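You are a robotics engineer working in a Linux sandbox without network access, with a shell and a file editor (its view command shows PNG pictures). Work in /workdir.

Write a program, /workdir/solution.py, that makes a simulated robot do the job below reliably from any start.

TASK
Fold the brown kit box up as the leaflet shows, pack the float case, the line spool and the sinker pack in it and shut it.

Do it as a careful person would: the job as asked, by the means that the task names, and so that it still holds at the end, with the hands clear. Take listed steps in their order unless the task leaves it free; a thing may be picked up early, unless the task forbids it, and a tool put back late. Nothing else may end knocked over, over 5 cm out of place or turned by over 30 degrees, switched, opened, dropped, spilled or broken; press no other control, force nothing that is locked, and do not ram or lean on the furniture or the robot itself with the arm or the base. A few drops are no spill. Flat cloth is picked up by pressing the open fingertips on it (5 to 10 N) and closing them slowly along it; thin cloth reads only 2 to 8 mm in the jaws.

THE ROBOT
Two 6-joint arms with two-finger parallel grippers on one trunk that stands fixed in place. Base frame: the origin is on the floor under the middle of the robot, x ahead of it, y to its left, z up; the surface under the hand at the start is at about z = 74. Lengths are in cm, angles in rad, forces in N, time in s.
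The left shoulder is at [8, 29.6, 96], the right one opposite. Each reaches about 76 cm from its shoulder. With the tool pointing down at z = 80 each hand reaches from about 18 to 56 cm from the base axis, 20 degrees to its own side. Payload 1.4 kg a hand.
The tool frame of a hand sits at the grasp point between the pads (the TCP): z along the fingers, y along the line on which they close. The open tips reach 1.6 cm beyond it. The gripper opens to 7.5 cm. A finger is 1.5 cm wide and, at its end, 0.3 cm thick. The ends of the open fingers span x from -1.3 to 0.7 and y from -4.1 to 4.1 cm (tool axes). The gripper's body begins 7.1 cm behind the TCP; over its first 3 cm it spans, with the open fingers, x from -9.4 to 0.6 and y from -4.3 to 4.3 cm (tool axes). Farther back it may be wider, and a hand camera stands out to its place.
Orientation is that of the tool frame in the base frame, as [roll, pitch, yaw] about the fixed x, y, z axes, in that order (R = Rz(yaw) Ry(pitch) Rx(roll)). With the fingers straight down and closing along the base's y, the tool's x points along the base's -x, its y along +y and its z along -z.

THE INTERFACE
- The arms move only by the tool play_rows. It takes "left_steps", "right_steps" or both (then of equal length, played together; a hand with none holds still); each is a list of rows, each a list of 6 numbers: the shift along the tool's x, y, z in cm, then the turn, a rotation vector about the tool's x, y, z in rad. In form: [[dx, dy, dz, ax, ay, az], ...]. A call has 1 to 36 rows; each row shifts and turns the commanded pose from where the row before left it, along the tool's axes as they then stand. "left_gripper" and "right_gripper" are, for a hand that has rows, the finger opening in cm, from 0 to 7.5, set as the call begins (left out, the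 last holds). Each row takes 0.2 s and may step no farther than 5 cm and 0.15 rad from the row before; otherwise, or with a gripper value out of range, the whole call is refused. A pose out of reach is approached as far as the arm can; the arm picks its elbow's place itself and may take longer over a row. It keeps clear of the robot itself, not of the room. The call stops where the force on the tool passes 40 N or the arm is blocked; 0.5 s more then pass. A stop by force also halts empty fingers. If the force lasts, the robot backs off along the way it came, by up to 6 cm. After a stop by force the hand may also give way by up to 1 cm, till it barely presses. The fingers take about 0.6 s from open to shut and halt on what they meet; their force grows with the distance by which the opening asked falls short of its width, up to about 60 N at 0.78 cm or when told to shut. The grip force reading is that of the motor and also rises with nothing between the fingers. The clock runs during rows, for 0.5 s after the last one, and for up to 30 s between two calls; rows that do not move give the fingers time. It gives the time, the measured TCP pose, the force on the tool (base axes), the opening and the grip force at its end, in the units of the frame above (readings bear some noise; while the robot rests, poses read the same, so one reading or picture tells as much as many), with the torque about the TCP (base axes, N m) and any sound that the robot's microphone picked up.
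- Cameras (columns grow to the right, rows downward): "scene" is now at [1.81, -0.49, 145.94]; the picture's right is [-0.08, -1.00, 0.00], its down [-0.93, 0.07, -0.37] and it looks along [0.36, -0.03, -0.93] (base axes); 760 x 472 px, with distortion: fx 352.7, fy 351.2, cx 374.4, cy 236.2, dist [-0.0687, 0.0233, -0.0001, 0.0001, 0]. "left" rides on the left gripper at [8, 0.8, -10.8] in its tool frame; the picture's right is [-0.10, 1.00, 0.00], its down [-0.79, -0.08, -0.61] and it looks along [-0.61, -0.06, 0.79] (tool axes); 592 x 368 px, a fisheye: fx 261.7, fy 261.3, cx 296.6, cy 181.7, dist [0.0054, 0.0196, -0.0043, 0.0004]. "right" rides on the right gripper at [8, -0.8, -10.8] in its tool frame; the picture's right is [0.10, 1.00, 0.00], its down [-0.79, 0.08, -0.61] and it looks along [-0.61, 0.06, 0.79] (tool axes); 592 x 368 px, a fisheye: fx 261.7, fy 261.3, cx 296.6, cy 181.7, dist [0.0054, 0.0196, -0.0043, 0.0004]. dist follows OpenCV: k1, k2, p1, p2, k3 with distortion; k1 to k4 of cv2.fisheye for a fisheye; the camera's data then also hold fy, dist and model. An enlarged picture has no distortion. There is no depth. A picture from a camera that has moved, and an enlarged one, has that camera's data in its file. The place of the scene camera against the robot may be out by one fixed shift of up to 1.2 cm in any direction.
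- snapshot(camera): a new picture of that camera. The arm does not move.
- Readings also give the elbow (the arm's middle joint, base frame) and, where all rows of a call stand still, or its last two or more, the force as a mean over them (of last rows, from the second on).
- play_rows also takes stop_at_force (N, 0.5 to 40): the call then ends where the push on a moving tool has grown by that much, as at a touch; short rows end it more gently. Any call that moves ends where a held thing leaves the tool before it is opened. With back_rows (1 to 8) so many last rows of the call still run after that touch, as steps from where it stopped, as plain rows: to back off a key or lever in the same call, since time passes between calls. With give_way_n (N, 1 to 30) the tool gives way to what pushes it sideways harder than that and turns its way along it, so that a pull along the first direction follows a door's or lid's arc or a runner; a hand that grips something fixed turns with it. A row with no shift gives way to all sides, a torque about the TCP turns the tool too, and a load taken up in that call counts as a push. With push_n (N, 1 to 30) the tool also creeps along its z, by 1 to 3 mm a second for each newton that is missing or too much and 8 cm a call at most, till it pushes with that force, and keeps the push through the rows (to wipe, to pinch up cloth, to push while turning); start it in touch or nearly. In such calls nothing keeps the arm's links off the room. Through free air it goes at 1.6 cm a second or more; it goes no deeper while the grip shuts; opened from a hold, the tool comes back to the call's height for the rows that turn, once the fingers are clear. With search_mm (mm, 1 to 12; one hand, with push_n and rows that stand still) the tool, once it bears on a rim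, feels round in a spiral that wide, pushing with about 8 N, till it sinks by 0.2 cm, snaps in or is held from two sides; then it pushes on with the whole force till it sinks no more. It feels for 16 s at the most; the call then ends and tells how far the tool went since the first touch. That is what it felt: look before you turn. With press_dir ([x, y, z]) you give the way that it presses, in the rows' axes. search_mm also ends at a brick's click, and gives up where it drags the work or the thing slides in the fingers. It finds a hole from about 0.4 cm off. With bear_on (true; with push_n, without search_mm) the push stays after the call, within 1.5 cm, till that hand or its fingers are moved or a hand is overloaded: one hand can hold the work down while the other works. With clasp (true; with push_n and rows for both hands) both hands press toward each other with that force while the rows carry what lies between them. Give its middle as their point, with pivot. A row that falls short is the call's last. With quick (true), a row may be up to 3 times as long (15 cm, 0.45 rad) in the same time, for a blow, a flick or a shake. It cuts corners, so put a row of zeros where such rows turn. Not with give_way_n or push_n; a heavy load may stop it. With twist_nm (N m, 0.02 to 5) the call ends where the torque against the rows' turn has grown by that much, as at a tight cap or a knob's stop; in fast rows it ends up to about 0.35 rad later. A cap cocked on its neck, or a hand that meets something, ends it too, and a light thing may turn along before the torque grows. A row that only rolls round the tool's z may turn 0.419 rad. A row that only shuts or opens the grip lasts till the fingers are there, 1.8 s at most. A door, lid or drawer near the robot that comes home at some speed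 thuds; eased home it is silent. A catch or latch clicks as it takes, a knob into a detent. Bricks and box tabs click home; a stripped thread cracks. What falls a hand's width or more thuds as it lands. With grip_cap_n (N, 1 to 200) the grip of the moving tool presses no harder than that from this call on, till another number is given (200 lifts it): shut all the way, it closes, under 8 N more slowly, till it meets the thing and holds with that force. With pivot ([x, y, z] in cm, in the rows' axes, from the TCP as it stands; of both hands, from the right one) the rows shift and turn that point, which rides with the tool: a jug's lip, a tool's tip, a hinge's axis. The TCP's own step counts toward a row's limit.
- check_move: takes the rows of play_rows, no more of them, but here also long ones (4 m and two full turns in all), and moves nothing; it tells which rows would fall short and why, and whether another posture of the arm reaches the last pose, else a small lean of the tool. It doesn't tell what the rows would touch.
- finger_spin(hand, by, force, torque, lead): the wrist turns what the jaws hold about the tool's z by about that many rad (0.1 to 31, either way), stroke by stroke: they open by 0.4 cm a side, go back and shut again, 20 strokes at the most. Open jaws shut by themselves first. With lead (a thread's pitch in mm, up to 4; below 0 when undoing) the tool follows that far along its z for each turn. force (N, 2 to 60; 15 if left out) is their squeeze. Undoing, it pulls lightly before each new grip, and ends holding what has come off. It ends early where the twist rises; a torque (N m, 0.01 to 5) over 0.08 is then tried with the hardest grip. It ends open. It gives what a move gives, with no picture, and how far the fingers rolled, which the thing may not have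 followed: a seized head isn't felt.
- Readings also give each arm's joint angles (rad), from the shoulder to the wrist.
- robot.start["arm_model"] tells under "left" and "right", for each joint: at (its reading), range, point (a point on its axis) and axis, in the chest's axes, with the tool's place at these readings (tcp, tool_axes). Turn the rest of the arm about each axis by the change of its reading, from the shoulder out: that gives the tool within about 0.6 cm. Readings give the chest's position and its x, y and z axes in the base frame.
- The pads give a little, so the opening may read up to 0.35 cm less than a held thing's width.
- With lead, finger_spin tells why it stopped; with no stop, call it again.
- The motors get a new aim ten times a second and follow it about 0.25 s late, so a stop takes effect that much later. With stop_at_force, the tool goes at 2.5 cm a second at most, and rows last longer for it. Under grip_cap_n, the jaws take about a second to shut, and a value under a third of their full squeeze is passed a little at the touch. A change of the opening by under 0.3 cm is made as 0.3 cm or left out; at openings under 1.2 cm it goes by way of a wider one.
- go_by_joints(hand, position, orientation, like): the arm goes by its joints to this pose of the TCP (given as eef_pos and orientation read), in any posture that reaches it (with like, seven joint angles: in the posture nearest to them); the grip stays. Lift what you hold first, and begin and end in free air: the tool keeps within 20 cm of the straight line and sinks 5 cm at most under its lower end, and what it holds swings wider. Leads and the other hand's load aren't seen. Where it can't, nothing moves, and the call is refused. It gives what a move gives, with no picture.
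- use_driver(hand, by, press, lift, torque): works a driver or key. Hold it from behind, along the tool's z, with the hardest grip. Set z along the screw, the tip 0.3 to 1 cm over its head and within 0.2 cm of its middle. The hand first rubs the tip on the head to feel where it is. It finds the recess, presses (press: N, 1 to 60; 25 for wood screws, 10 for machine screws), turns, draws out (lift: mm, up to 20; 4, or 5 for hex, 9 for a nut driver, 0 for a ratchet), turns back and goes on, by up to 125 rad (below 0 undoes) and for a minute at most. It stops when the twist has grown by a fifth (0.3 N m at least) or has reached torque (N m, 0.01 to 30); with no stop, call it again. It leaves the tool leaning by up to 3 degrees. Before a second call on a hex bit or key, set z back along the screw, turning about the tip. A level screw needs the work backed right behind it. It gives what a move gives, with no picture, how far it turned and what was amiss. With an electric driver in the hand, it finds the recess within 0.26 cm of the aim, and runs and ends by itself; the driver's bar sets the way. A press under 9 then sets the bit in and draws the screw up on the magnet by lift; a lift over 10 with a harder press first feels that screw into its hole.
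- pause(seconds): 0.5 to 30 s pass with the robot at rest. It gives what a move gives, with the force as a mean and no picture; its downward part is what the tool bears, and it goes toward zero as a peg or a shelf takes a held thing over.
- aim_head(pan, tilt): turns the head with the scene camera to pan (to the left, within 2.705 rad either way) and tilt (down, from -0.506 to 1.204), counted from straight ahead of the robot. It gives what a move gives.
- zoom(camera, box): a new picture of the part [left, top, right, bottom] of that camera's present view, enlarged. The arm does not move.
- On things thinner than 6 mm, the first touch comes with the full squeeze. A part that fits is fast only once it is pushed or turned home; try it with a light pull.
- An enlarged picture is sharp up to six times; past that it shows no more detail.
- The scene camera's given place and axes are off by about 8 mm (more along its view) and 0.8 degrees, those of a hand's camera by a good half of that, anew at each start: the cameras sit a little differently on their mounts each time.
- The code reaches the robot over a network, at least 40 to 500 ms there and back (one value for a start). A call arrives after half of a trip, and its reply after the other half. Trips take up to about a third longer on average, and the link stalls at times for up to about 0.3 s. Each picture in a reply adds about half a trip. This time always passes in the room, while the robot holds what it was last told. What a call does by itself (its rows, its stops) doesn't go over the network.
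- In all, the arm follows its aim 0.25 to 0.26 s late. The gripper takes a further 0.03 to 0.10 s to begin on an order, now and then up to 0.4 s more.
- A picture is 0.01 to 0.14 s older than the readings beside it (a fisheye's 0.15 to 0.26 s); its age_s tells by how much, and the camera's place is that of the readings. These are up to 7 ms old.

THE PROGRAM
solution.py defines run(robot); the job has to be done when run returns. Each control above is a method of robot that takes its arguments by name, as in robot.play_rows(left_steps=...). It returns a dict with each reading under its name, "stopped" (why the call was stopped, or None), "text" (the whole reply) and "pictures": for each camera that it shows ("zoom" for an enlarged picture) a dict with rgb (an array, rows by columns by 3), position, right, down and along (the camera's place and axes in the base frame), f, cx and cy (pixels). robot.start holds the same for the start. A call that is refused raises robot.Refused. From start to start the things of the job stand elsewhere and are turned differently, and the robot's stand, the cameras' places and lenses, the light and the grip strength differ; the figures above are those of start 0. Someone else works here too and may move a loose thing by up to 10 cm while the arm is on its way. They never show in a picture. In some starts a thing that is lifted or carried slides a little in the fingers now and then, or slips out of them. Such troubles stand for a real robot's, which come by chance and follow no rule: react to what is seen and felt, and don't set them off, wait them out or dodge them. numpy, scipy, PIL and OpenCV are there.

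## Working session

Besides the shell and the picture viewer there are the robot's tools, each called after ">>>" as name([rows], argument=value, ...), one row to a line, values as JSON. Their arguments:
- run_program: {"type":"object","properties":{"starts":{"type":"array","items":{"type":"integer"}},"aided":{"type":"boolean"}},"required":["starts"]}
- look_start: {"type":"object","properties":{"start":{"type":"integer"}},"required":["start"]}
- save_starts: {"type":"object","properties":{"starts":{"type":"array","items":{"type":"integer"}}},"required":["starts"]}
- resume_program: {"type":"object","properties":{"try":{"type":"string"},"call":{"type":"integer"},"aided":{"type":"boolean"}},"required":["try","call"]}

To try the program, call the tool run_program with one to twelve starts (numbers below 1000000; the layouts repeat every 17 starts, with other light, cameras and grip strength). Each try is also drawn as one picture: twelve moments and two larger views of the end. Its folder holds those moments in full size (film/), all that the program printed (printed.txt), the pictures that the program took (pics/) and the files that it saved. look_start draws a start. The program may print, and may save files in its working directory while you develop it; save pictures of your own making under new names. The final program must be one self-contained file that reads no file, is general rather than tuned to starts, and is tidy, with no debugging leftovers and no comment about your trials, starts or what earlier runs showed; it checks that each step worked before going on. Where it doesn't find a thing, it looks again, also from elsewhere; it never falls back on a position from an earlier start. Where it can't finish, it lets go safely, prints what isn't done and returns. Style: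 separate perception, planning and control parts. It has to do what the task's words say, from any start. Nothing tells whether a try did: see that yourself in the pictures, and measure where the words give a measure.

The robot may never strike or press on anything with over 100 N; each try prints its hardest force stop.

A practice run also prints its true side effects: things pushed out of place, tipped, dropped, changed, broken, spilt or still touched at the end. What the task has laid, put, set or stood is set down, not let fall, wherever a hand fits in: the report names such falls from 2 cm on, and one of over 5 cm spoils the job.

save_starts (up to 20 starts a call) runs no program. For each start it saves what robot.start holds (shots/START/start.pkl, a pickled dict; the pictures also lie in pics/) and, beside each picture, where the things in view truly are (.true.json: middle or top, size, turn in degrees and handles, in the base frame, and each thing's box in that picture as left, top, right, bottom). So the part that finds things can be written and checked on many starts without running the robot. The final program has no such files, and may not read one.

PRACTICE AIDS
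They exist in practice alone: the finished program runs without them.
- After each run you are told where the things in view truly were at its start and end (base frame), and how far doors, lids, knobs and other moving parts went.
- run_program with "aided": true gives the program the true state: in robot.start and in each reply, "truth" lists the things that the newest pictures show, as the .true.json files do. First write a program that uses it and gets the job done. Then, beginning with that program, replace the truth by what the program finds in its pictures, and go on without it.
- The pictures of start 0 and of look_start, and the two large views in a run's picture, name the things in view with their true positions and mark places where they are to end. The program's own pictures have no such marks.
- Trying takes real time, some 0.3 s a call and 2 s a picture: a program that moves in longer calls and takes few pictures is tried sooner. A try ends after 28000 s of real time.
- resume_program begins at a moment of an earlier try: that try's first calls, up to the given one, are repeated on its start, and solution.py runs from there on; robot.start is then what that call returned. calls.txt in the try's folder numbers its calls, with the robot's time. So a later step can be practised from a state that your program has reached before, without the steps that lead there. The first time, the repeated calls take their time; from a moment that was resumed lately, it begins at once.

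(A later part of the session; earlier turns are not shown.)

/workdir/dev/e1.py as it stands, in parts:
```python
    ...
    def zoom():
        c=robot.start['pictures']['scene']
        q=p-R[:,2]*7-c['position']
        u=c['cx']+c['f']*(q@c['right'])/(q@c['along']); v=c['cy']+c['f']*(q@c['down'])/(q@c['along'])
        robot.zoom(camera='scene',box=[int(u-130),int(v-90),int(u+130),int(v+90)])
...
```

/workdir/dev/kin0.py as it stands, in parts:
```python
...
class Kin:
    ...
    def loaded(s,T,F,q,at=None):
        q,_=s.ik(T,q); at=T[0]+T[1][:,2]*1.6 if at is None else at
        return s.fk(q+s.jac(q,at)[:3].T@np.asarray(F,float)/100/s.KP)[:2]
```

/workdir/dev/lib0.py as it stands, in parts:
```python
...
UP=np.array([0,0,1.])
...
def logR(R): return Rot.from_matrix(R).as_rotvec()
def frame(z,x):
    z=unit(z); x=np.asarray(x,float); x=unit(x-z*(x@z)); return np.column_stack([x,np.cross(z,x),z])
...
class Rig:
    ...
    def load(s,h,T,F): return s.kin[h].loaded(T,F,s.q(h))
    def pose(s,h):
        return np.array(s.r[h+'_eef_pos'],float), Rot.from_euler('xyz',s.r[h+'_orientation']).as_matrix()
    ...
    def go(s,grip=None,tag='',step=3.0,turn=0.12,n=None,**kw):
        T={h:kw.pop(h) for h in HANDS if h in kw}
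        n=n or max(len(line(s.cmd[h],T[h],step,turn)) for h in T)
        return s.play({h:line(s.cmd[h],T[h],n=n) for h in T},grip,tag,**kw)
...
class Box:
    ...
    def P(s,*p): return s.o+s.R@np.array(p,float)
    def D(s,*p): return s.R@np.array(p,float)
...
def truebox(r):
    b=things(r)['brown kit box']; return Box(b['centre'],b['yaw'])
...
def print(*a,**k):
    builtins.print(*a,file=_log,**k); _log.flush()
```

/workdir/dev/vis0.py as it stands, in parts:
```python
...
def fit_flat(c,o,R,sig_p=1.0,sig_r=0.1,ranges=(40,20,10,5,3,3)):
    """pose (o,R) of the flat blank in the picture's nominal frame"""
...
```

View /workdir/tmp/a.png

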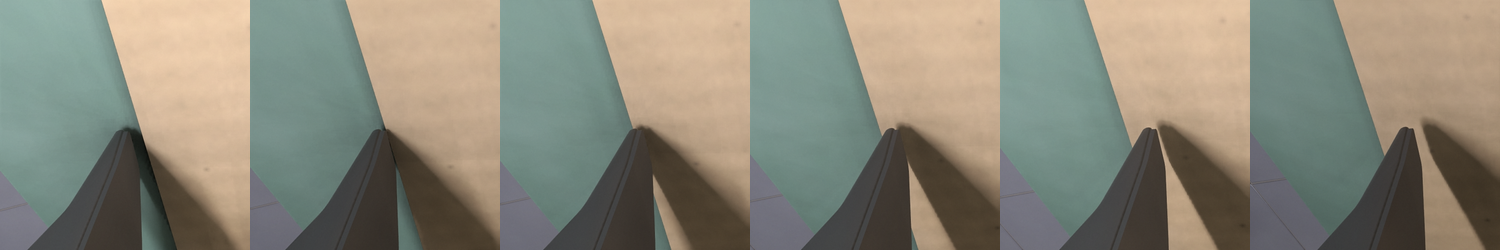

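```bash
cd /workdir; ls; ls dev runs; cat dev/lib0.py; cat dev/kin0.py
```

```text
dev
pics
runs
shots
solution.py
start0
tmp
dev:
e1.py
e2.py
e3.py
e4.py
e5.py
e6.py
e7.py
kin0.py
last.sh
lib0.py
mont.py
start0.py
t1.py
t2.py
t3.py
t4.py
util.py
vis0.py

runs:
002_start1
003_start1
004_start3
005_start3
006_start3
007_start3
008_start3
009_start3
010_start3
011_start3
012_start3
013_start3
014_start3
import numpy as np, cv2, time, pickle
from scipy.spatial.transform import Rotation as Rot
np.set_printoptions(precision=2, suppress=True, linewidth=200)
HANDS=('left','right')
UP=np.array([0,0,1.])
def unit(v):
    v=np.asarray(v,float); return v/np.linalg.norm(v)
def rv(v): return Rot.from_rotvec(v).as_matrix()
def logR(R): return Rot.from_matrix(R).as_rotvec()
def frame(z,x):
    z=unit(z); x=np.asarray(x,float); x=unit(x-z*(x@z)); return np.column_stack([x,np.cross(z,x),z])
def line(a,b,step=3.0,turn=0.12,n=None):
    w=logR(a[1].T@b[1])
    n=n or max(1,int(np.ceil(max(np.linalg.norm(b[0]-a[0])/step,np.linalg.norm(w)/turn))))
    return [(a[0]+(b[0]-a[0])*i/n,a[1]@rv(w*i/n)) for i in range(1,n+1)]
def tip(p,R,off=(0,0,1.6)):
    return np.asarray(p,float)-R@np.array(off,float),R
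class Rig:
    def __init__(s,robot):
        s.robot=robot; s.r=robot.start
        s.cmd={h:s.pose(h) for h in HANDS}
        s.verbose=True; s.hist=[]; s.kin={h:Kin(robot.start if 'arm_model' in robot.start else START0,h) for h in HANDS}
    def q(s,h): return np.array(s.r[h+'_joint angles'])[J6]
    def load(s,h,T,F): return s.kin[h].loaded(T,F,s.q(h))
    def pose(s,h):
        return np.array(s.r[h+'_eef_pos'],float), Rot.from_euler('xyz',s.r[h+'_orientation']).as_matrix()
    def play(s,paths,grip=None,tag='',**kw):
        n=max(len(p) for p in paths.values())
        paths={h:(list(p)+[p[-1] if len(p) else s.cmd[h]]*(n-len(p))) for h,p in paths.items()}
        for i in range(0,n,36):
            a=dict(kw)
            for h,P in paths.items():
                rows=[]; p,R=s.cmd[h]
                for q,Q in P[i:i+36]:
                    rows.append([*map(float,R.T@(q-p)),*map(float,logR(R.T@Q))]); p,R=q,Q
                a[h+'_steps']=rows; s.cmd[h]=(p,R)
                if grip and h in grip: a[h+'_gripper']=float(grip[h])
            s.r=s.robot.play_rows(**a)
            for h in paths:
                if s.r['stopped'] or any(k.startswith(h+' hand out') for k in s.r) or 'push_n' in kw: s.cmd[h]=s.pose(h)
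            s.hist.append((dict(s.cmd),{k:v for k,v in s.r.items() if k!='pictures'})); pickle.dump(s.hist,open('hist.pkl','wb'))
            if s.r['stopped']: break
        if s.verbose: s.show(tag,paths)
        return s.r
    def show(s,tag,hands=HANDS):
        o=f"{tag} t={s.r['clock']}"
        for h in hands:
            p,R=s.pose(h)
            o+=f" |{h[0]} {fmt(p+R[:,2]*1.6)} e{fmt(p-s.cmd[h][0])} F{fmt(s.r[h+'_ft_force'],0)} w{s.r[h+'_gripper_width']:.1f}"
        ex=[l for l in s.r['text'].split('\n') if not l.startswith(('left_','right_','chest','head','clock','left joints','right joints','stops so'))]
        print(o,' '.join(e.replace('out of reach, approached as far as the arm can','OOR') for e in ex),angles(s.r))
    def go(s,grip=None,tag='',step=3.0,turn=0.12,n=None,**kw):
        T={h:kw.pop(h) for h in HANDS if h in kw}
        n=n or max(len(line(s.cmd[h],T[h],step,turn)) for h in T)
        return s.play({h:line(s.cmd[h],T[h],n=n) for h in T},grip,tag,**kw)
def fmt(v,n=1): return '['+' '.join(f'{x:.{n}f}' for x in v)+']'
def things(r): return {t['name'].replace('brown kit box ',''):t for t in r.get('truth',[])}
def angles(r):
    T=things(r); o=' '.join(f"{''.join(w[0] for w in n.split()) if ' ' in n else n}={t['now']:.0f}" for n,t in T.items() if 'now' in t and abs(t['now'])>0.5)
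    b=T.get('brown kit box')
    return o+(f" B{fmt(b['centre'])}{b['yaw']:.0f}/{b['tilt']:.0f}" if b else '')
class Box:
    def __init__(s,c,yaw):
        a=np.radians(yaw); s.o=np.array([c[0],c[1],74.0]); s.R=np.array([[np.cos(a),-np.sin(a),0],[np.sin(a),np.cos(a),0],[0,0,1]])
    def P(s,*p): return s.o+s.R@np.array(p,float)
    def D(s,*p): return s.R@np.array(p,float)
    def T(s,p,z,x,off=(0,0,1.6)): return tip(s.P(*p),frame(s.D(*z),s.D(*x)),off)
def truebox(r):
    b=things(r)['brown kit box']; return Box(b['centre'],b['yaw'])
def look(g,P,half=16):
    c=g.robot.start['pictures']['scene'] if not hasattr(g,'cam') else g.cam
    q=np.asarray(P)-c['position']; d=q@c['along']
    u=c['cx']+c['f']*(q@c['right'])/d; v=c['cy']+c['f']*(q@c['down'])/d; w=c['f']*half/d
    r=g.robot.zoom(camera='scene',box=[int(max(0,u-w*1.6)),int(max(0,v-w)),int(min(760,u+w*1.6)),int(min(472,v+w))])
    print('   look',angles(r)); return r
import builtins
_log=open('log.txt','w')
def print(*a,**k):
    builtins.print(*a,file=_log,**k); _log.flush()
J6=[0,1,3,4,5,6]
def rodr(a,t):
    K=np.array([[0,-a[2],a[1]],[a[2],0,-a[0]],[-a[1],a[0],0]]); return np.eye(3)+np.sin(t)*K+(1-np.cos(t))*K@K
class Kin:
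    KP=np.array([80,80,80,10,10,10.])
    def __init__(s,start,h):
        m=start['arm_model'][h]; C=np.array(start['chest axes']).T; o=np.array(start['chest position'])
        s.q0=np.array(m['at'])[J6]; s.lim=np.array(m['range'])[J6]
        s.pt=np.array(m['point'])[J6]@C.T+o; s.ax=np.array([unit(C@a) for a in np.array(m['axis'])[J6]])
        s.p=C@m['tcp']+o; s.R=Rot.from_matrix(C@np.array(m['tool_axes']).T).as_matrix()
    def fk(s,q):
        R=np.eye(3); t=np.zeros(3); P=np.zeros((6,3)); A=np.zeros((6,3))
        for i in range(6):
            P[i]=R@s.pt[i]+t; A[i]=R@s.ax[i]; D=rodr(A[i],q[i]-s.q0[i]); R=D@R; t=D@(t-P[i])+P[i]
        return R@s.p+t,R@s.R,P,A
    def jac(s,q,at=None):
        p,R,P,A=s.fk(q); return np.vstack([np.cross(A,(p if at is None else at)-P).T,A.T])
    def ik(s,T,q):
        q=np.array(q,float)
        for i in range(60):
            p,R,P,A=s.fk(q); e=np.r_[T[0]-p,20*logR(T[1]@R.T)]
            if abs(e).max()<2e-3: break
            J=np.vstack([np.cross(A,p-P).T,20*A.T]); d=np.linalg.solve(J.T@J+0.3*np.eye(6),J.T@e)
            q=np.clip(q+d*min(1,0.4/abs(d).max()),s.lim[:,0],s.lim[:,1])
        return q,abs(e).max()
    def loaded(s,T,F,q,at=None):
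        q,_=s.ik(T,q); at=T[0]+T[1][:,2]*1.6 if at is None else at
        return s.fk(q+s.jac(q,at)[:3].T@np.asarray(F,float)/100/s.KP)[:2]
```

```bash
cd /workdir; cat dev/vis0.py; cat dev/e7.py; cat dev/mont.py; cat dev/last.sh; cat dev/util.py
```

```text
from scipy.optimize import least_squares
from scipy.ndimage import map_coordinates
def project(c,P):
    q=np.asarray(P,float)-c['position']
    x,y,z=q@c['right'],q@c['down'],q@c['along']
    m=c.get('model')
    if m=='fisheye':
        r=np.hypot(x,y)+1e-12; t=np.arctan2(r,z); k=c['dist']; t2=t*t
        s=t*(1+t2*(k[0]+t2*(k[1]+t2*(k[2]+t2*k[3]))))/r
        x,y=x*s,y*s
    else:
        z=np.maximum(z,1e-3); x,y=x/z,y/z
        if m=='radial':
            k=c['dist']; r2=x*x+y*y; s=1+r2*(k[0]+r2*(k[1]+r2*k[4]))
            x,y=x*s+2*k[2]*x*y+k[3]*(r2+2*x*x),y*s+k[2]*(r2+2*y*y)+2*k[3]*x*y
    return np.stack([c['cx']+c['f']*x,c['cy']+c.get('fy',c['f'])*y],-1)
HALF=[(0,-18.93),(3.05,-18.93),(3.15,-19.22),(6.4,-19.22),(6.5,-18.93),(8.1,-18.93),(8.4,-13.93),(8.4,-13.25),(8.8,-13.25),None,
 (8.97,-13.8),(12.65,-13.8),(13.6,-11.8),(13.6,-7.9),(13.77,-7.9),(13.77,7.9),(13.6,7.9),(13.6,11.8),(12.65,13.8),(8.97,13.8),None,
 (8.3,13.95),(9.3,14.15),(10.2,14.75),(11.4,16.4),(12.55,18.75),(12.55,26.35),(8.3,28.0),None,(7.75,28.6),(6.6,33.0),(0,33.0),None,
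 (2.95,-7.78),(2.95,-7.35),(6.6,-7.35),(6.6,-7.78),(2.95,-7.78)]
def outline(ds=0.5):
    P=[];N=[]
    for a,b in zip(HALF,HALF[1:]):
        if a is None or b is None: continue
        a=np.array(a);b=np.array(b);L=np.linalg.norm(b-a)
        if L<0.9: continue
        d=(b-a)/L
        for t in np.linspace(0.3,L-0.3,max(1,int(L/ds))):
            for s in (1,-1):
                p=a+d*t; P.append([s*p[0],p[1],0.3]); N.append([s*d[1],-d[0],0])
    return np.array(P),np.array(N)
def sample(img,uv): return map_coordinates(img,[uv[...,1],uv[...,0]],order=1,mode='nearest')
def fit_flat(c,o,R,sig_p=1.0,sig_r=0.1,ranges=(40,20,10,5,3,3)):
    """pose (o,R) of the flat blank in the picture's nominal frame"""
    rgb=c['rgb'].astype(np.float32); H,W=rgb.shape[:2]
    f=cv2.GaussianBlur(rgb[...,0]-rgb[...,1],(0,0),0.8); tot=cv2.GaussianBlur(rgb.sum(2),(0,0),0.8)+20
    P,N=outline(); x=np.zeros(6); piv=c['position']+c['along']*np.clip((74-c['position'][2])/c['along'][2],5,100)
    def place(x,P): return (P@R.T+o-piv)@rv(x[3:]).T+piv+x[:3]
    for rg in ranges:
        uv=project(c,place(x,P)); n=project(c,place(x,P+0.05*N))-uv
        t=project(c,place(x,P+0.05*np.cross(N,[0,0,1])))-uv; t/=np.linalg.norm(t,axis=1)[:,None]
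        m=np.stack([t[:,1],-t[:,0]],1); m*=np.sign((m*n).sum(1))[:,None]
        s=np.arange(-rg-2,rg+2.01,0.5); L=uv[:,None]+s[None,:,None]*m[:,None]
        F=sample(f,L); C=F/sample(tot,L)
        d=F[:,2:-6]-F[:,6:-2]; ok=(C[:,:-8]>0.025)&(C[:,8:]<-0.02)
        sc=np.where(ok,d*np.exp(-0.5*(s[4:-4]/rg)**2),0); k=np.clip(sc.argmax(1),1,sc.shape[1]-2); i=np.arange(len(k))
        a,b,e=d[i,k-1],d[i,k],d[i,k+1]; off=s[4:-4][k]+0.25*np.clip((a-e)/(a-2*b+e-1e-6),-1,1)
        good=(sc.max(1)>6)&(uv[:,0]>4)&(uv[:,0]<W-5)&(uv[:,1]>4)&(uv[:,1]<H-5)
        tg=(uv+off[:,None]*m)[good]; mg=m[good]; Pg=P[good]; w=max(0.5,rg/6)
        def res(x): return np.r_[((project(c,place(x,Pg))-tg)*mg).sum(1)/w,x[:3]/sig_p,x[3:]/sig_r]
        sol=least_squares(res,x,loss='soft_l1' if rg>8 else 'cauchy'); x=sol.x
    r=sol.fun[:-6]*w
    return place(x,np.zeros(3)),rv(x[3:])@R,dict(n=int((abs(r)<1).sum()),of=len(r),rms=float(np.sqrt(np.mean(r[abs(r)<1]**2))),sd=np.sqrt(np.diag(np.linalg.inv(sol.jac.T@sol.jac))))
def localbox(g,h,B):
    c=g.robot.snapshot(camera=h)['pictures'][h]
    o,R,q=fit_flat(c,B.o,B.R); print('fit',o-B.o,np.degrees(logR(R@B.R.T)),q['n'],B.R.T@(c['position']-o))
    N=Box((0,0),0); N.o,N.R=o,R; return N
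def run(robot):
    g=Rig(robot); B=truebox(robot.start)
    g.go(right=(np.array([30,-35,100.]),g.cmd['right'][1]),left=B.T((10.7,-1,6),(0,0.15,-1),(0,-1,0)),grip={'left':7.0},tag='above')
    B=localbox(g,'left',B)
    def S(uA,z,tilt,w,F=0):
        R=rv(B.D(0,-1,0)*np.radians(tilt))@frame(B.D(0,0.15,-1),B.D(0,-1,0))
        a=B.P(uA,-1,z)
        return g.kin['left'].loaded(tip(a+R[:,1]*np.sign(R[:,1]@B.D(1,0,0))*w/2,R),-F*UP,g.q('left'),a)
    g.go(left=S(7.1,1.5,-4,7),tag='low')
    B=localbox(g,'left',B)
    g.go(left=S(7.1,0,-4,7,3),n=4,tag='press')
    g.go(left=S(7.1,0,-4,7,10),n=3,tag='press')
    w=6.3
    g.go(left=S(7.4,0,-4,w,20),n=3,grip={'left':w},tag='close'); localbox(g,'left',B)
    for t in (-2,0,2,4,6,9,13,18,24):
        if g.r['left_finger_force']<7: w-=0.3
        g.go(left=S(7.4,0,t,6.3,20),n=2,grip={'left':w},tag=f't{t}'); print(g.r['left_finger_force'],g.r['left_moment'])
        if t<10: robot.zoom(camera='left',box=[195,125,295,187])
    g.go(left=S(7.4,0,24,6.3,20),n=3,grip={'left':7.0},tag='open')
import sys,glob
from PIL import Image
def mont(files,out,cols=2,w=760):
    ims=[Image.open(f).convert('RGB') for f in files]
    ims=[im.resize((w,int(im.height*w/im.width)),Image.LANCZOS) for im in ims]
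    h=max(im.height for im in ims); rows=(len(ims)+cols-1)//cols
    W=Image.new('RGB',(w*cols,h*rows))
    for j,im in enumerate(ims): W.paste(im,(w*(j%cols),h*(j//cols)))
    W.save(out)
if __name__=='__main__':
    cols=int(sys.argv[1]); w=int(sys.argv[2]); mont(sys.argv[3:],'/workdir/tmp/a.png',cols,w)
#!/bin/bash
ls -d /workdir/runs/* | tail -${1:-1} | head -1
import json, numpy as np, cv2
def load(path):
    c=json.load(open(path.replace('.png','.json')))
    for k in ('position','right','down','along','dist'):
        if k in c: c[k]=np.array(c[k],float)
    c['rgb']=cv2.imread(path)[:,:,::-1].copy()
    return c
def project(c,P):
    q=np.asarray(P,float)-c['position']
    x,y,z=q@c['right'],q@c['down'],q@c['along']
    m=c.get('model')
    if m=='fisheye':
        r=np.hypot(x,y)+1e-12; t=np.arctan2(r,z); k=c['dist']; t2=t*t
        s=t*(1+t2*(k[0]+t2*(k[1]+t2*(k[2]+t2*k[3]))))/r
        x,y=x*s,y*s
    else:
        x,y=x/z,y/z
        if m=='radial':
            k=c['dist']; r2=x*x+y*y; s=1+r2*(k[0]+r2*(k[1]+r2*k[4]))
            x,y=x*s+2*k[2]*x*y+k[3]*(r2+2*x*x),y*s+k[2]*(r2+2*y*y)+2*k[3]*x*y
    return np.stack([c['cx']+c['f']*x,c['cy']+c.get('fy',c['f'])*y],-1)
def rect(c,o,a,b,ra,rb,s):
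    A,B=np.meshgrid(np.arange(ra[0],ra[1],1/s),np.arange(rb[0],rb[1],1/s))
    P=o+A[...,None]*a+B[...,None]*b
    uv=project(c,P).astype(np.float32)
    return cv2.remap(c['rgb'],uv[...,0],uv[...,1],cv2.INTER_CUBIC)
```

View /workdir/start0/pics/000_scene.png

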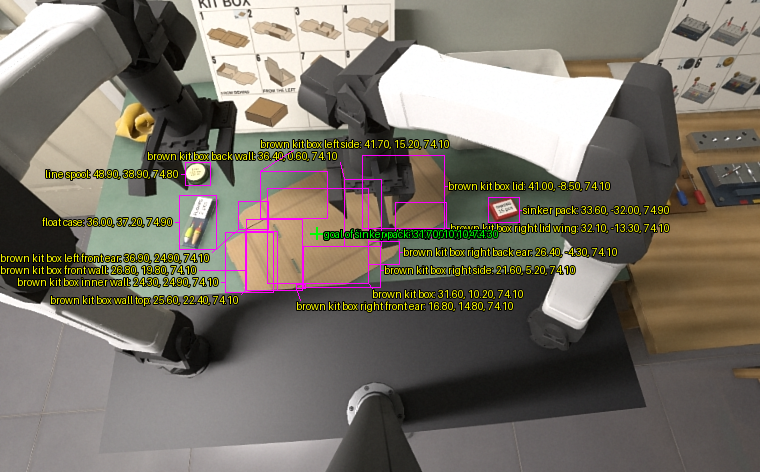

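```bash
cd /workdir; ls shots/0 shots/0/pics; python3 -c "
import json
for t in json.load(open('shots/0/pics/'+[f for f in __import__('os').listdir('shots/0/pics') if 'scene.true' in f][0])):
    print(t)
" | cut -c1-420; ls runs/014_start3 runs/014_start3/pics; ls tmp
```

```text
shots/0:
pics
start.pkl

shots/0/pics:
000_left.json
000_left.png
000_left.true.json
000_right.json
000_right.png
000_right.true.json
000_scene.json
000_scene.png
000_scene.true.json
time_s
things
runs/014_start3:
calls.txt
film
film.png
hist.pkl
log.txt
pics
printed.txt
solution.py

runs/014_start3/pics:
000_left.json
000_left.png
000_right.json
000_right.png
000_scene.json
000_scene.png
002_left.json
002_left.png
005_left.json
005_left.png
009_left.json
009_left.png
011_zoom.json
011_zoom.png
014_zoom.json
014_zoom.png
016_zoom.json
016_zoom.png
018_zoom.json
018_zoom.png
020_zoom.json
020_zoom.png
023_zoom.json
023_zoom.png
a.png
b.png
log.txt
m0.png
m1.png
m2.png
```

```bash
cd /workdir; python3 -c "
import json
for t in json.load(open('shots/0/pics/000_scene.true.json'))['things']:
    print({k:v for k,v in t.items() if k!='box'})
" | cut -c1-420; ls pics pics/* | head -30
```

```text
{'name': 'brown kit box', 'centre': [31.6, 10.2, 74.1], 'size': [17.3, 16.3, 0.3], 'yaw': -153.0, 'tilt': 0, 'foot_top_z': [74.0, 74.3]}
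{'name': 'float case', 'centre': [36.0, 37.2, 74.9], 'size': [12.5, 4.2, 1.8], 'yaw': -15.0, 'tilt': 0, 'foot_top_z': [74.0, 75.8]}
{'name': 'brown kit box inside', 'top': [31.7, 10.1, 74.3], 'size': [14.6, 12.6], 'yaw': -153.0}
{'name': 'line spool', 'centre': [48.9, 38.9, 74.8], 'size': [5.4, 5.4, 1.7], 'yaw': -88.0, 'tilt': 0, 'foot_top_z': [74.0, 75.7]}
{'name': 'sinker pack', 'centre': [33.6, -32.0, 74.9], 'size': [5.8, 4.4, 1.8], 'yaw': -76.0, 'tilt': 0, 'foot_top_z': [74.0, 75.8]}
{'name': 'brown kit box right back ear', 'centre': [26.4, -4.3, 74.1], 'handles': [[27.8, -6.1, 74.1]], 'moves': 'turns', 'axis': [-0.89, -0.45, 0.0], 'pivot': [25.1, -1.8, 74.1], 'now': 0.0, 'shut_open': [90.0, 0.0]}
{'name': 'brown kit box right side', 'centre': [21.6, 5.2, 74.1], 'moves': 'turns', 'axis': [-0.45, 0.89, 0.0], 'pivot': [23.9, 6.4, 74.1], 'now': -0.0, 'shut_open': [90.0, 0.0]}
{'name': 'brown kit box back wall', 'centre': [36.4, 0.6, 74.1], 'moves': 'turns', 'axis': [-0.89, -0.45, 0.0], 'pivot': [35.3, 2.9, 74.1], 'now': -0.0, 'shut_open': [90.0, 0.0]}
{'name': 'brown kit box right lid wing', 'centre': [32.1, -13.3, 74.1], 'handles': [[31.2, -15.1, 74.1]], 'moves': 'turns', 'axis': [-0.45, 0.89, 0.0], 'pivot': [33.7, -12.2, 74.1], 'now': 0.0, 'shut_open': [90.0, 0.0]}
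{'name': 'brown kit box left front ear', 'centre': [36.9, 24.9, 74.1], 'handles': [[34.9, 26.4, 74.1]], 'moves': 'turns', 'axis': [0.89, 0.45, 0.0], 'pivot': [38.2, 22.3, 74.1], 'now': -0.0, 'shut_open': [90.0, 0.0]}
{'name': 'brown kit box wall top', 'centre': [25.6, 22.4, 74.1], 'moves': 'turns', 'axis': [0.89, 0.45, 0.0], 'pivot': [25.7, 22.1, 74.1], 'now': -0.0, 'shut_open': [90.0, 0.0]}
{'name': 'brown kit box front wall', 'centre': [26.8, 19.8, 74.1], 'moves': 'turns', 'axis': [0.89, 0.45, 0.0], 'pivot': [28.0, 17.5, 74.1], 'now': -0.0, 'shut_open': [90.0, 0.0]}
{'name': 'brown kit box inner wall', 'centre': [24.3, 24.9, 74.1], 'handles': [[23.5, 26.5, 74.1]], 'moves': 'turns', 'axis': [0.89, 0.45, 0.0], 'pivot': [25.4, 22.7, 74.1], 'now': -0.0, 'shut_open': [90.0, 0.0]}
{'name': 'brown kit box lid', 'centre': [41.0, -8.5, 74.1], 'moves': 'turns', 'axis': [-0.89, -0.45, 0.0], 'pivot': [37.6, -1.6, 74.1], 'now': 0.0, 'shut_open': [90.0, 0.0]}
{'name': 'brown kit box left side', 'centre': [41.7, 15.2, 74.1], 'moves': 'turns', 'axis': [0.45, -0.89, 0.0], 'pivot': [39.4, 14.1, 74.1], 'now': 0.0, 'shut_open': [90.0, 0.0]}
{'name': 'brown kit box right front ear', 'centre': [16.8, 14.8, 74.1], 'handles': [[16.2, 17.0, 74.1]], 'moves': 'turns', 'axis': [0.89, 0.45, 0.0], 'pivot': [18.1, 12.2, 74.1], 'now': -0.0, 'shut_open': [90.0, 0.0]}
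pics:ls: cannot access 'pics/*': No such file or directory
```

```bash
cd /workdir; python3 -c "
import json,glob
for s in range(17):
    T={t['name']:t for t in json.load(open(f'shots/{s}/pics/000_scene.true.json'))['things']}
    b=T['brown kit box']; print(s,b['centre'][:2],b['yaw']%360,[ (T[n]['centre'][:2],T[n]['yaw']) for n in ('float case','line spool','sinker pack') if n in T])
"; cat dev/e5.py | head -40
```

```text
0 [31.6, 10.2] 207.0 [([36.0, 37.2], -15.0), ([48.9, 38.9], -88.0), ([33.6, -32.0], -76.0)]
1 [51.3, 1.3] 150.0 [([47.9, 36.2], -22.0), ([61.2, 34.4], -76.0), ([52.6, -32.9], -75.0)]
2 [39.8, 14.8] 195.0 [([35.1, 45.5], -11.0), ([54.0, 44.6], -86.0), ([39.2, -22.9], -73.0)]
3 [42.4, -0.3] 169.0 [([44.1, 27.2], 6.0), ([57.7, 24.4], -103.0), ([47.7, -41.4], -96.0)]
4 [51.6, 6.1] 189.0 [([54.2, 30.9], -3.0), ([65.9, 33.4], -83.0), ([55.4, -36.6], -61.0)]
5 [45.3, -7.2] 158.0 [([43.6, 26.4], 9.0), ([55.2, 28.2], -95.0), ([43.3, -42.4], -85.0)]
6 [49.7, 7.3] 155.0 [([46.3, 35.5], 3.0), ([60.4, 37.1], -72.0), ([48.4, -32.1], -73.0)]
7 [44.1, 4.5] 194.0 [([43.7, 31.5], -9.0), ([58.1, 31.3], -105.0), ([47.6, -36.5], -89.0)]
8 [51.2, 12.1] 192.0 [([49.0, 35.9], 14.0), ([61.7, 38.6], -75.0), ([51.8, -31.8], -78.0)]
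9 [32.7, 14.6] 162.0 [([34.5, 40.1], -16.0), ([46.9, 42.6], -95.0), ([35.2, -26.9], -73.0)]
10 [47.5, 0.7] 175.0 [([49.1, 27.5], -22.0), ([61.5, 27.2], -116.0), ([50.1, -42.3], -63.0)]
11 [34.6, 5.1] 185.0 [([31.6, 30.4], 6.0), ([46.6, 30.8], -85.0), ([34.4, -36.3], -75.0)]
12 [34.9, -3.6] 180.0 [([29.1, 26.4], -36.0), ([47.8, 24.2], -56.0), ([33.8, -42.4], -78.0)]
13 [45.9, 1.1] 159.0 [([41.4, 36.8], -12.0), ([54.8, 35.1], -105.0), ([47.2, -31.4], -85.0)]
14 [37.2, 13.1] 149.0 [([28.5, 46.6], -23.0), ([48.3, 46.6], -92.0), ([35.5, -22.8], -106.0)]
15 [45.2, -8.1] 349.0 [([40.7, 35.2], -9.0), ([57.0, 37.2], -108.0), ([45.0, -32.9], -81.0)]
16 [45.5, 18.1] 210.0 [([43.2, 42.5], 2.0), ([58.7, 41.5], -101.0), ([42.7, -27.9], -82.0)]
def localbox(g,h,B):
    c=g.robot.snapshot(camera=h)['pictures'][h]
    o,R,q=fit_flat(c,B.o,B.R); print('fit',o-B.o,np.degrees(logR(R@B.R.T)),q['n'])
    N=Box((0,0),0); N.o,N.R=o,R; return N
def run(robot):
    g=Rig(robot); B=truebox(robot.start)
    zl=(-0.45,0.4,-1); xl=(0,-1,0); zr=(-0.1,-1,-1); xr=(0,1,0)
    def L(u,z,F=(0,0,0)):
        R=frame(B.D(*zl),B.D(*xl)); s=np.sign(R[:,1]@B.D(1,0,0))
        return g.load('left',B.T((u,-1,z),zl,xl,(0.3,s*1.5,1.6)),B.D(*F))
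    Rr=lambda z,F: g.load('right',B.T((-2,1,z),zr,xr),F)
    O=np.zeros(3)
    g.go(right=Rr(3,O),left=L(15,3),grip={'left':3,'right':0},tag='above')
    g.go(right=Rr(.6,-3*UP),step=1,tag='press')
    g.go(right=Rr(.6,-20*UP),step=1,tag='press')
    B0=B; B=localbox(g,'left',B)
    g.go(left=L(14.8,1),tag='low')
    g.go(left=L(14.8,-1.0),n=5,tag='down')
    def where():
        p,R=g.pose('left'); s=np.sign(R[:,1]@B.D(1,0,0)); return B.R.T@(p+R@[0.3,s*1.5,1.6]-B.o)
    z0=where()[2]; print(where())
    g.go(left=L(14.8,z0-0.1),n=2,tag='ease')
    g.go(left=L(12.5,z0-0.3),n=6,tag='in'); print(where())
    u0=where()[0]
    robot.zoom(camera='left',box=[200,120,400,245])
    g.go(left=L(u0,z0,(-8,0,-1)),n=5,tag='in'); print(where())
    for a in (0,3,6,10,15,20,30,40):
        c,s=np.cos(np.radians(a)),np.sin(np.radians(a))
        g.go(left=L(u0-5.12+5.12*c,z0+5.12*s,(-8*c-1.*s,0,-8*s+1.*c)),n=2,tag=f'a{a}'); print(where())
        if a in (6,20): robot.zoom(camera='left',box=[200,120,400,245])
    robot.zoom(camera='left',box=[200,120,400,245])
    g.go(left=L(15.5,2.5),n=3,tag='off')
    robot.zoom(camera='left',box=[200,120,400,245])
```

```bash
cd /workdir; cat > dev/e8.py <<'EOF'
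def localbox(g,h,B):
    c=g.robot.snapshot(camera=h)['pictures'][h]
    o,R,q=fit_flat(c,B.o,B.R); print('fit',o-B.o,np.degrees(logR(R@B.R.T)),q['n'])
    N=Box((0,0),0); N.o,N.R=o,R; return N
def run(robot):
    g=Rig(robot); B=truebox(robot.start); B0=B
    zl=(-0.10,0.2,-1); xl=(0,-1,0); zr=(0.1,-1,-0.8); xr=(0,1,0); W=5.0
    def off():
        R=frame(B.D(*zl),B.D(*xl)); return (0.3,np.sign(R[:,1]@B.D(1,0,0))*W/2,1.6)
    def L(u,z,F=(0,0,0)):
        T=B.T((u,-2,z),zl,xl,off())
        return g.kin['left'].loaded(T,B.D(*F),g.q('left'),B.P(u,-2,z))
    Rr=lambda z,F: g.load('right',B0.T((-4,2,z),zr,xr),F)
    O=np.zeros(3)
    g.go(right=Rr(3,O),left=L(15,4),grip={'left':W,'right':0},tag='above')
    g.go(right=Rr(.6,-3*UP),step=1,tag='press')
    g.go(right=Rr(.6,-20*UP),step=1,tag='press')
    B=localbox(g,'left',B)
    g.go(left=L(14.8,1.5),tag='low')
    B=localbox(g,'left',B)
    def where():
        p,R=g.pose('left'); return B.R.T@(p+R@off()-B.o)
    g.go(left=L(14.8,0,(0,0,-10)),n=5,tag='down'); print(where())
    z0=where()[2]
    for F in ((-3,0,-8),(-7,0,-7),(-7,0,-4),(-7,0,-2)):
        g.go(left=L(13.5,z0,F),n=3,tag='in'); print(where())
    robot.zoom(camera='left',box=[200,120,400,245])
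    u0,_,z0=where()
    for a in (0,3,6,10,15,20,30,40):
        c,s=np.cos(np.radians(a)),np.sin(np.radians(a))
        g.go(left=L(u0-5.12+5.12*c,z0+5.12*s,(-6*c-1.*s,0,-6*s+1.*c)),n=2,tag=f'a{a}'); print(where())
        if a in (6,20): robot.zoom(camera='left',box=[200,120,400,245])
    robot.zoom(camera='left',box=[200,120,400,245])
EOF
cat dev/lib0.py dev/start0.py dev/kin0.py dev/vis0.py dev/e8.py > solution.py
```

```text
(no output)
```

>>> run_program(starts=[3], aided=true)

```text
start 3: the program ran to its end; ended at 24 s after 23 calls; force stops 0; side effects: kit box is still touched; picture: runs/015_start3/film.png
truly, at the start (base frame, cm): brown kit box middle [42.4, -0.3, 74.1], turned 169.0 degrees; float case middle [44.1, 27.2, 74.9], turned 6.0 degrees; brown kit box inside top [42.4, -0.4, 74.3], turned 169.0 degrees; line spool middle [57.7, 24.4, 74.8], turned -103.0 degrees; sinker pack middle [47.7, -41.4, 74.9], turned -96.0 degrees; brown kit box right back ear middle [29.3, -8.5, 74.1], turned to 0.0 degrees (shut 90.0, open 0.0); brown kit box back wall middle [40.3, -10.8, 74.1], turned to -0.0 degrees (shut 90.0, open 0.0); brown kit box right lid wing middle [28.2, -19.1, 74.1], turned to 0.0 degrees (shut 90.0, open 0.0); brown kit box right side middle [31.4, 2.0, 74.1], turned to 0.0 degrees (shut 90.0, open 0.0); brown kit box lid middle [38.2, -20.8, 74.1], turned to 0.0 degrees (shut 90.0, open 0.0); brown kit box left back ear middle [51.3, -13.0, 74.1], turned to 0.0 degrees (shut 90.0, open 0.0); brown kit box left lid wing middle [48.1, -23.1, 74.1], turned to 0.0 degrees (shut 90.0, open 0.0); brown kit box lid flap middle [36.3, -30.3, 74.1], turned to 0.0 degrees (shut 90.0, open 0.0); brown kit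 box left side middle [53.4, -2.5, 74.1], turned to 0.0 degrees (shut 90.0, open 0.0); brown kit box right front ear middle [33.6, 12.5, 74.1], turned to -0.0 degrees (shut 90.0, open 0.0); brown kit box front wall middle [44.5, 10.2, 74.1], turned to -0.0 degrees (shut 90.0, open 0.0)
truly, at the end (base frame, cm): brown kit box middle [42.6, -0.3, 74.1], turned 168.0 degrees; float case middle [44.1, 27.2, 74.9], turned 6.0 degrees; brown kit box inside top [42.5, -0.5, 74.3], turned 168.0 degrees; line spool middle [57.7, 24.4, 74.8], turned -103.0 degrees; brown kit box right side middle [31.6, 2.0, 74.2], turned to 0.1 degrees (shut 90.0, open 0.0); brown kit box left side middle [53.5, -2.6, 74.2], turned to 0.0 degrees (shut 90.0, open 0.0); brown kit box back wall middle [40.4, -10.8, 74.1], turned to 0.0 degrees (shut 90.0, open 0.0); brown kit box left back ear middle [51.3, -13.0, 74.2], turned to 0.0 degrees (shut 90.0, open 0.0); brown kit box right front ear middle [33.8, 12.5, 74.2], turned to 0.0 degrees (shut 90.0, open 0.0); brown kit box front wall middle [44.8, 10.2, 74.2], turned to 0.0 degrees (shut 90.0, open 0.0); brown kit box right back ear middle [29.4, -8.4, 74.2], turned to 0.0 degrees (shut 90.0, open 0.0); brown kit box wall top middle [45.4, 13.0, 74.2], turned to -0.0 degrees (shut 90.0, open 0.0); brown kit box left front ear middle [55.7, 7.9, 74.2], turned to 0.0 degrees (shut 90.0, open 0.0); brown kit box inner wall middle [45.9, 15.8, 74.2], turned to -0.0 degrees (shut 90.0, open 0.0); brown kit box lid middle [38.3, -20.8, 74.2], turned to -0.0 degrees (shut 90.0, open 0.0); brown kit box left lid wing middle [48.2, -23.2, 74.2], turned to 0.0 degrees (shut 90.0, open 0.0)
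truly, parts that move: brown kit box right back ear turns from 90 (shut) to 0 (open) degrees: 0 at the start, 0 to 0 on the way, 0 at the end; brown kit box back wall turns from 90 (shut) to 0 (open) degrees: -0 at the start, -0 to -0 on the way, 0 at the end; brown kit box right lid wing turns from 90 (shut) to 0 (open) degrees: 0 at the start, 0 to 0 on the way, 0 at the end; brown kit box right side turns from 90 (shut) to 0 (open) degrees: 0 at the start, 0 to 7.1 on the way, 0.1 at the end; brown kit box lid turns from 90 (shut) to 0 (open) degrees: 0 at the start, 0 to 0 on the way, -0 at the end; brown kit box left back ear turns from 90 (shut) to 0 (open) degrees: 0 at the start, 0 to 0 on the way, 0 at the end; brown kit box left lid wing turns from 90 (shut) to 0 (open) degrees: 0 at the start, 0 to 0 on the way, 0 at the end; brown kit box lid flap turns from 90 (shut) to 0 (open) degrees: 0 at the start, 0 to 0 on the way, 0 at the end
```

```bash
cd /workdir; D=$(dev/last.sh); cut -c1-170 $D/log.txt; python3 dev/mont.py 2 600 $D/pics/*zoom.png
```

```text
above t=4.1 |l [30.4 3.9 78.3] e[0.0 0.2 0.0] F[-1 1 0] w5.0 |r [45.8 -3.1 77.1] e[-0.2 -0.1 0.1] F[-2 -1 2] w0.0   B[42.4 -0.3 74.1]169/0
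press t=5.5 |r [46.2 -3.2 74.9] e[1.1 0.6 1.7] F[-1 0 4] w0.0   B[42.4 -0.3 74.1]169/0
press t=8.2 |r [45.8 -3.5 74.2] e[6.7 5.2 7.6] F[1 1 19] w0.0   B[42.4 -0.3 74.1]169/0
fit [-0.05  0.29  0.48] [-1.11  0.52  1.26] 142
low t=9.2 |l [30.5 3.7 76.4] e[-0.0 -0.1 0.1] F[-2 0 1] w5.0   B[42.4 -0.3 74.1]169/0
fit [ 0.08  0.27 -0.2 ] [0.09 0.43 0.3 ] 129
down t=10.9 |l [29.7 4.7 74.3] e[0.5 -0.7 1.3] F[-0 0 9] w5.0   B[42.4 -0.3 74.1]169/0
[15.75 -2.57 -0.32]
in t=12.1 |l [30.6 4.5 74.3] e[-2.2 0.7 0.7] F[-4 1 8] w5.0   B[42.4 -0.3 74.1]169/0
[14.81 -2.58 -0.33]
in t=13.3 |l [32.0 4.2 74.4] e[-3.9 1.8 -0.5] F[-8 2 6] w5.1   B[42.4 -0.3 74.1]168/0
[13.42 -2.5  -0.25]
in t=14.5 |l [32.0 4.2 74.5] e[-4.3 2.1 -1.1] F[-5 1 4] w5.0   B[42.4 -0.3 74.1]168/0
[13.39 -2.46 -0.2 ]
in t=15.6 |l [32.1 4.2 74.5] e[-4.5 2.4 -1.5] F[-7 2 -0] w5.1   B[42.5 -0.3 74.1]168/0
[13.35 -2.47 -0.18]
a0 t=16.7 |l [32.1 4.2 74.5] e[-4.4 2.4 -1.9] F[-6 2 -0] w5.0   B[42.5 -0.3 74.1]168/0
[13.36 -2.46 -0.15]
a3 t=17.7 |l [32.1 4.2 74.5] e[-4.3 2.4 -2.1] F[-6 3 0] w5.0   B[42.5 -0.3 74.1]168/0
[13.35 -2.47 -0.15]
a6 t=18.6 |l [32.1 4.2 74.6] e[-4.3 2.4 -2.2] F[-5 1 -1] w5.0   B[42.5 -0.3 74.1]168/0
[13.34 -2.48 -0.08]
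a10 t=19.7 |l [32.1 4.2 74.8] e[-4.3 2.3 -2.3] F[-5 2 -1] w5.0  rs=3 B[42.5 -0.3 74.1]168/0
[13.36 -2.47  0.14]
a15 t=20.7 |l [32.1 4.2 75.1] e[-4.3 2.3 -2.3] F[-6 2 -2] w5.0  rs=7 B[42.5 -0.3 74.1]168/0
[13.3  -2.5   0.48]
a20 t=21.7 |l [32.5 4.2 75.4] e[-3.9 2.1 -2.3] F[-2 1 -2] w5.0   B[42.6 -0.3 74.1]168/0
[12.94 -2.5   0.72]
a30 t=22.7 |l [36.4 2.1 77.9] e[-0.3 -0.1 -0.3] F[-1 0 0] w5.0   B[42.6 -0.3 74.1]168/0
[ 8.7  -0.99  2.86]
a40 t=23.7 |l [36.6 2.3 78.3] e[-0.2 -0.0 -0.2] F[-1 1 1] w5.0   B[42.6 -0.3 74.1]168/0
[ 8.6  -1.29  3.34]
```

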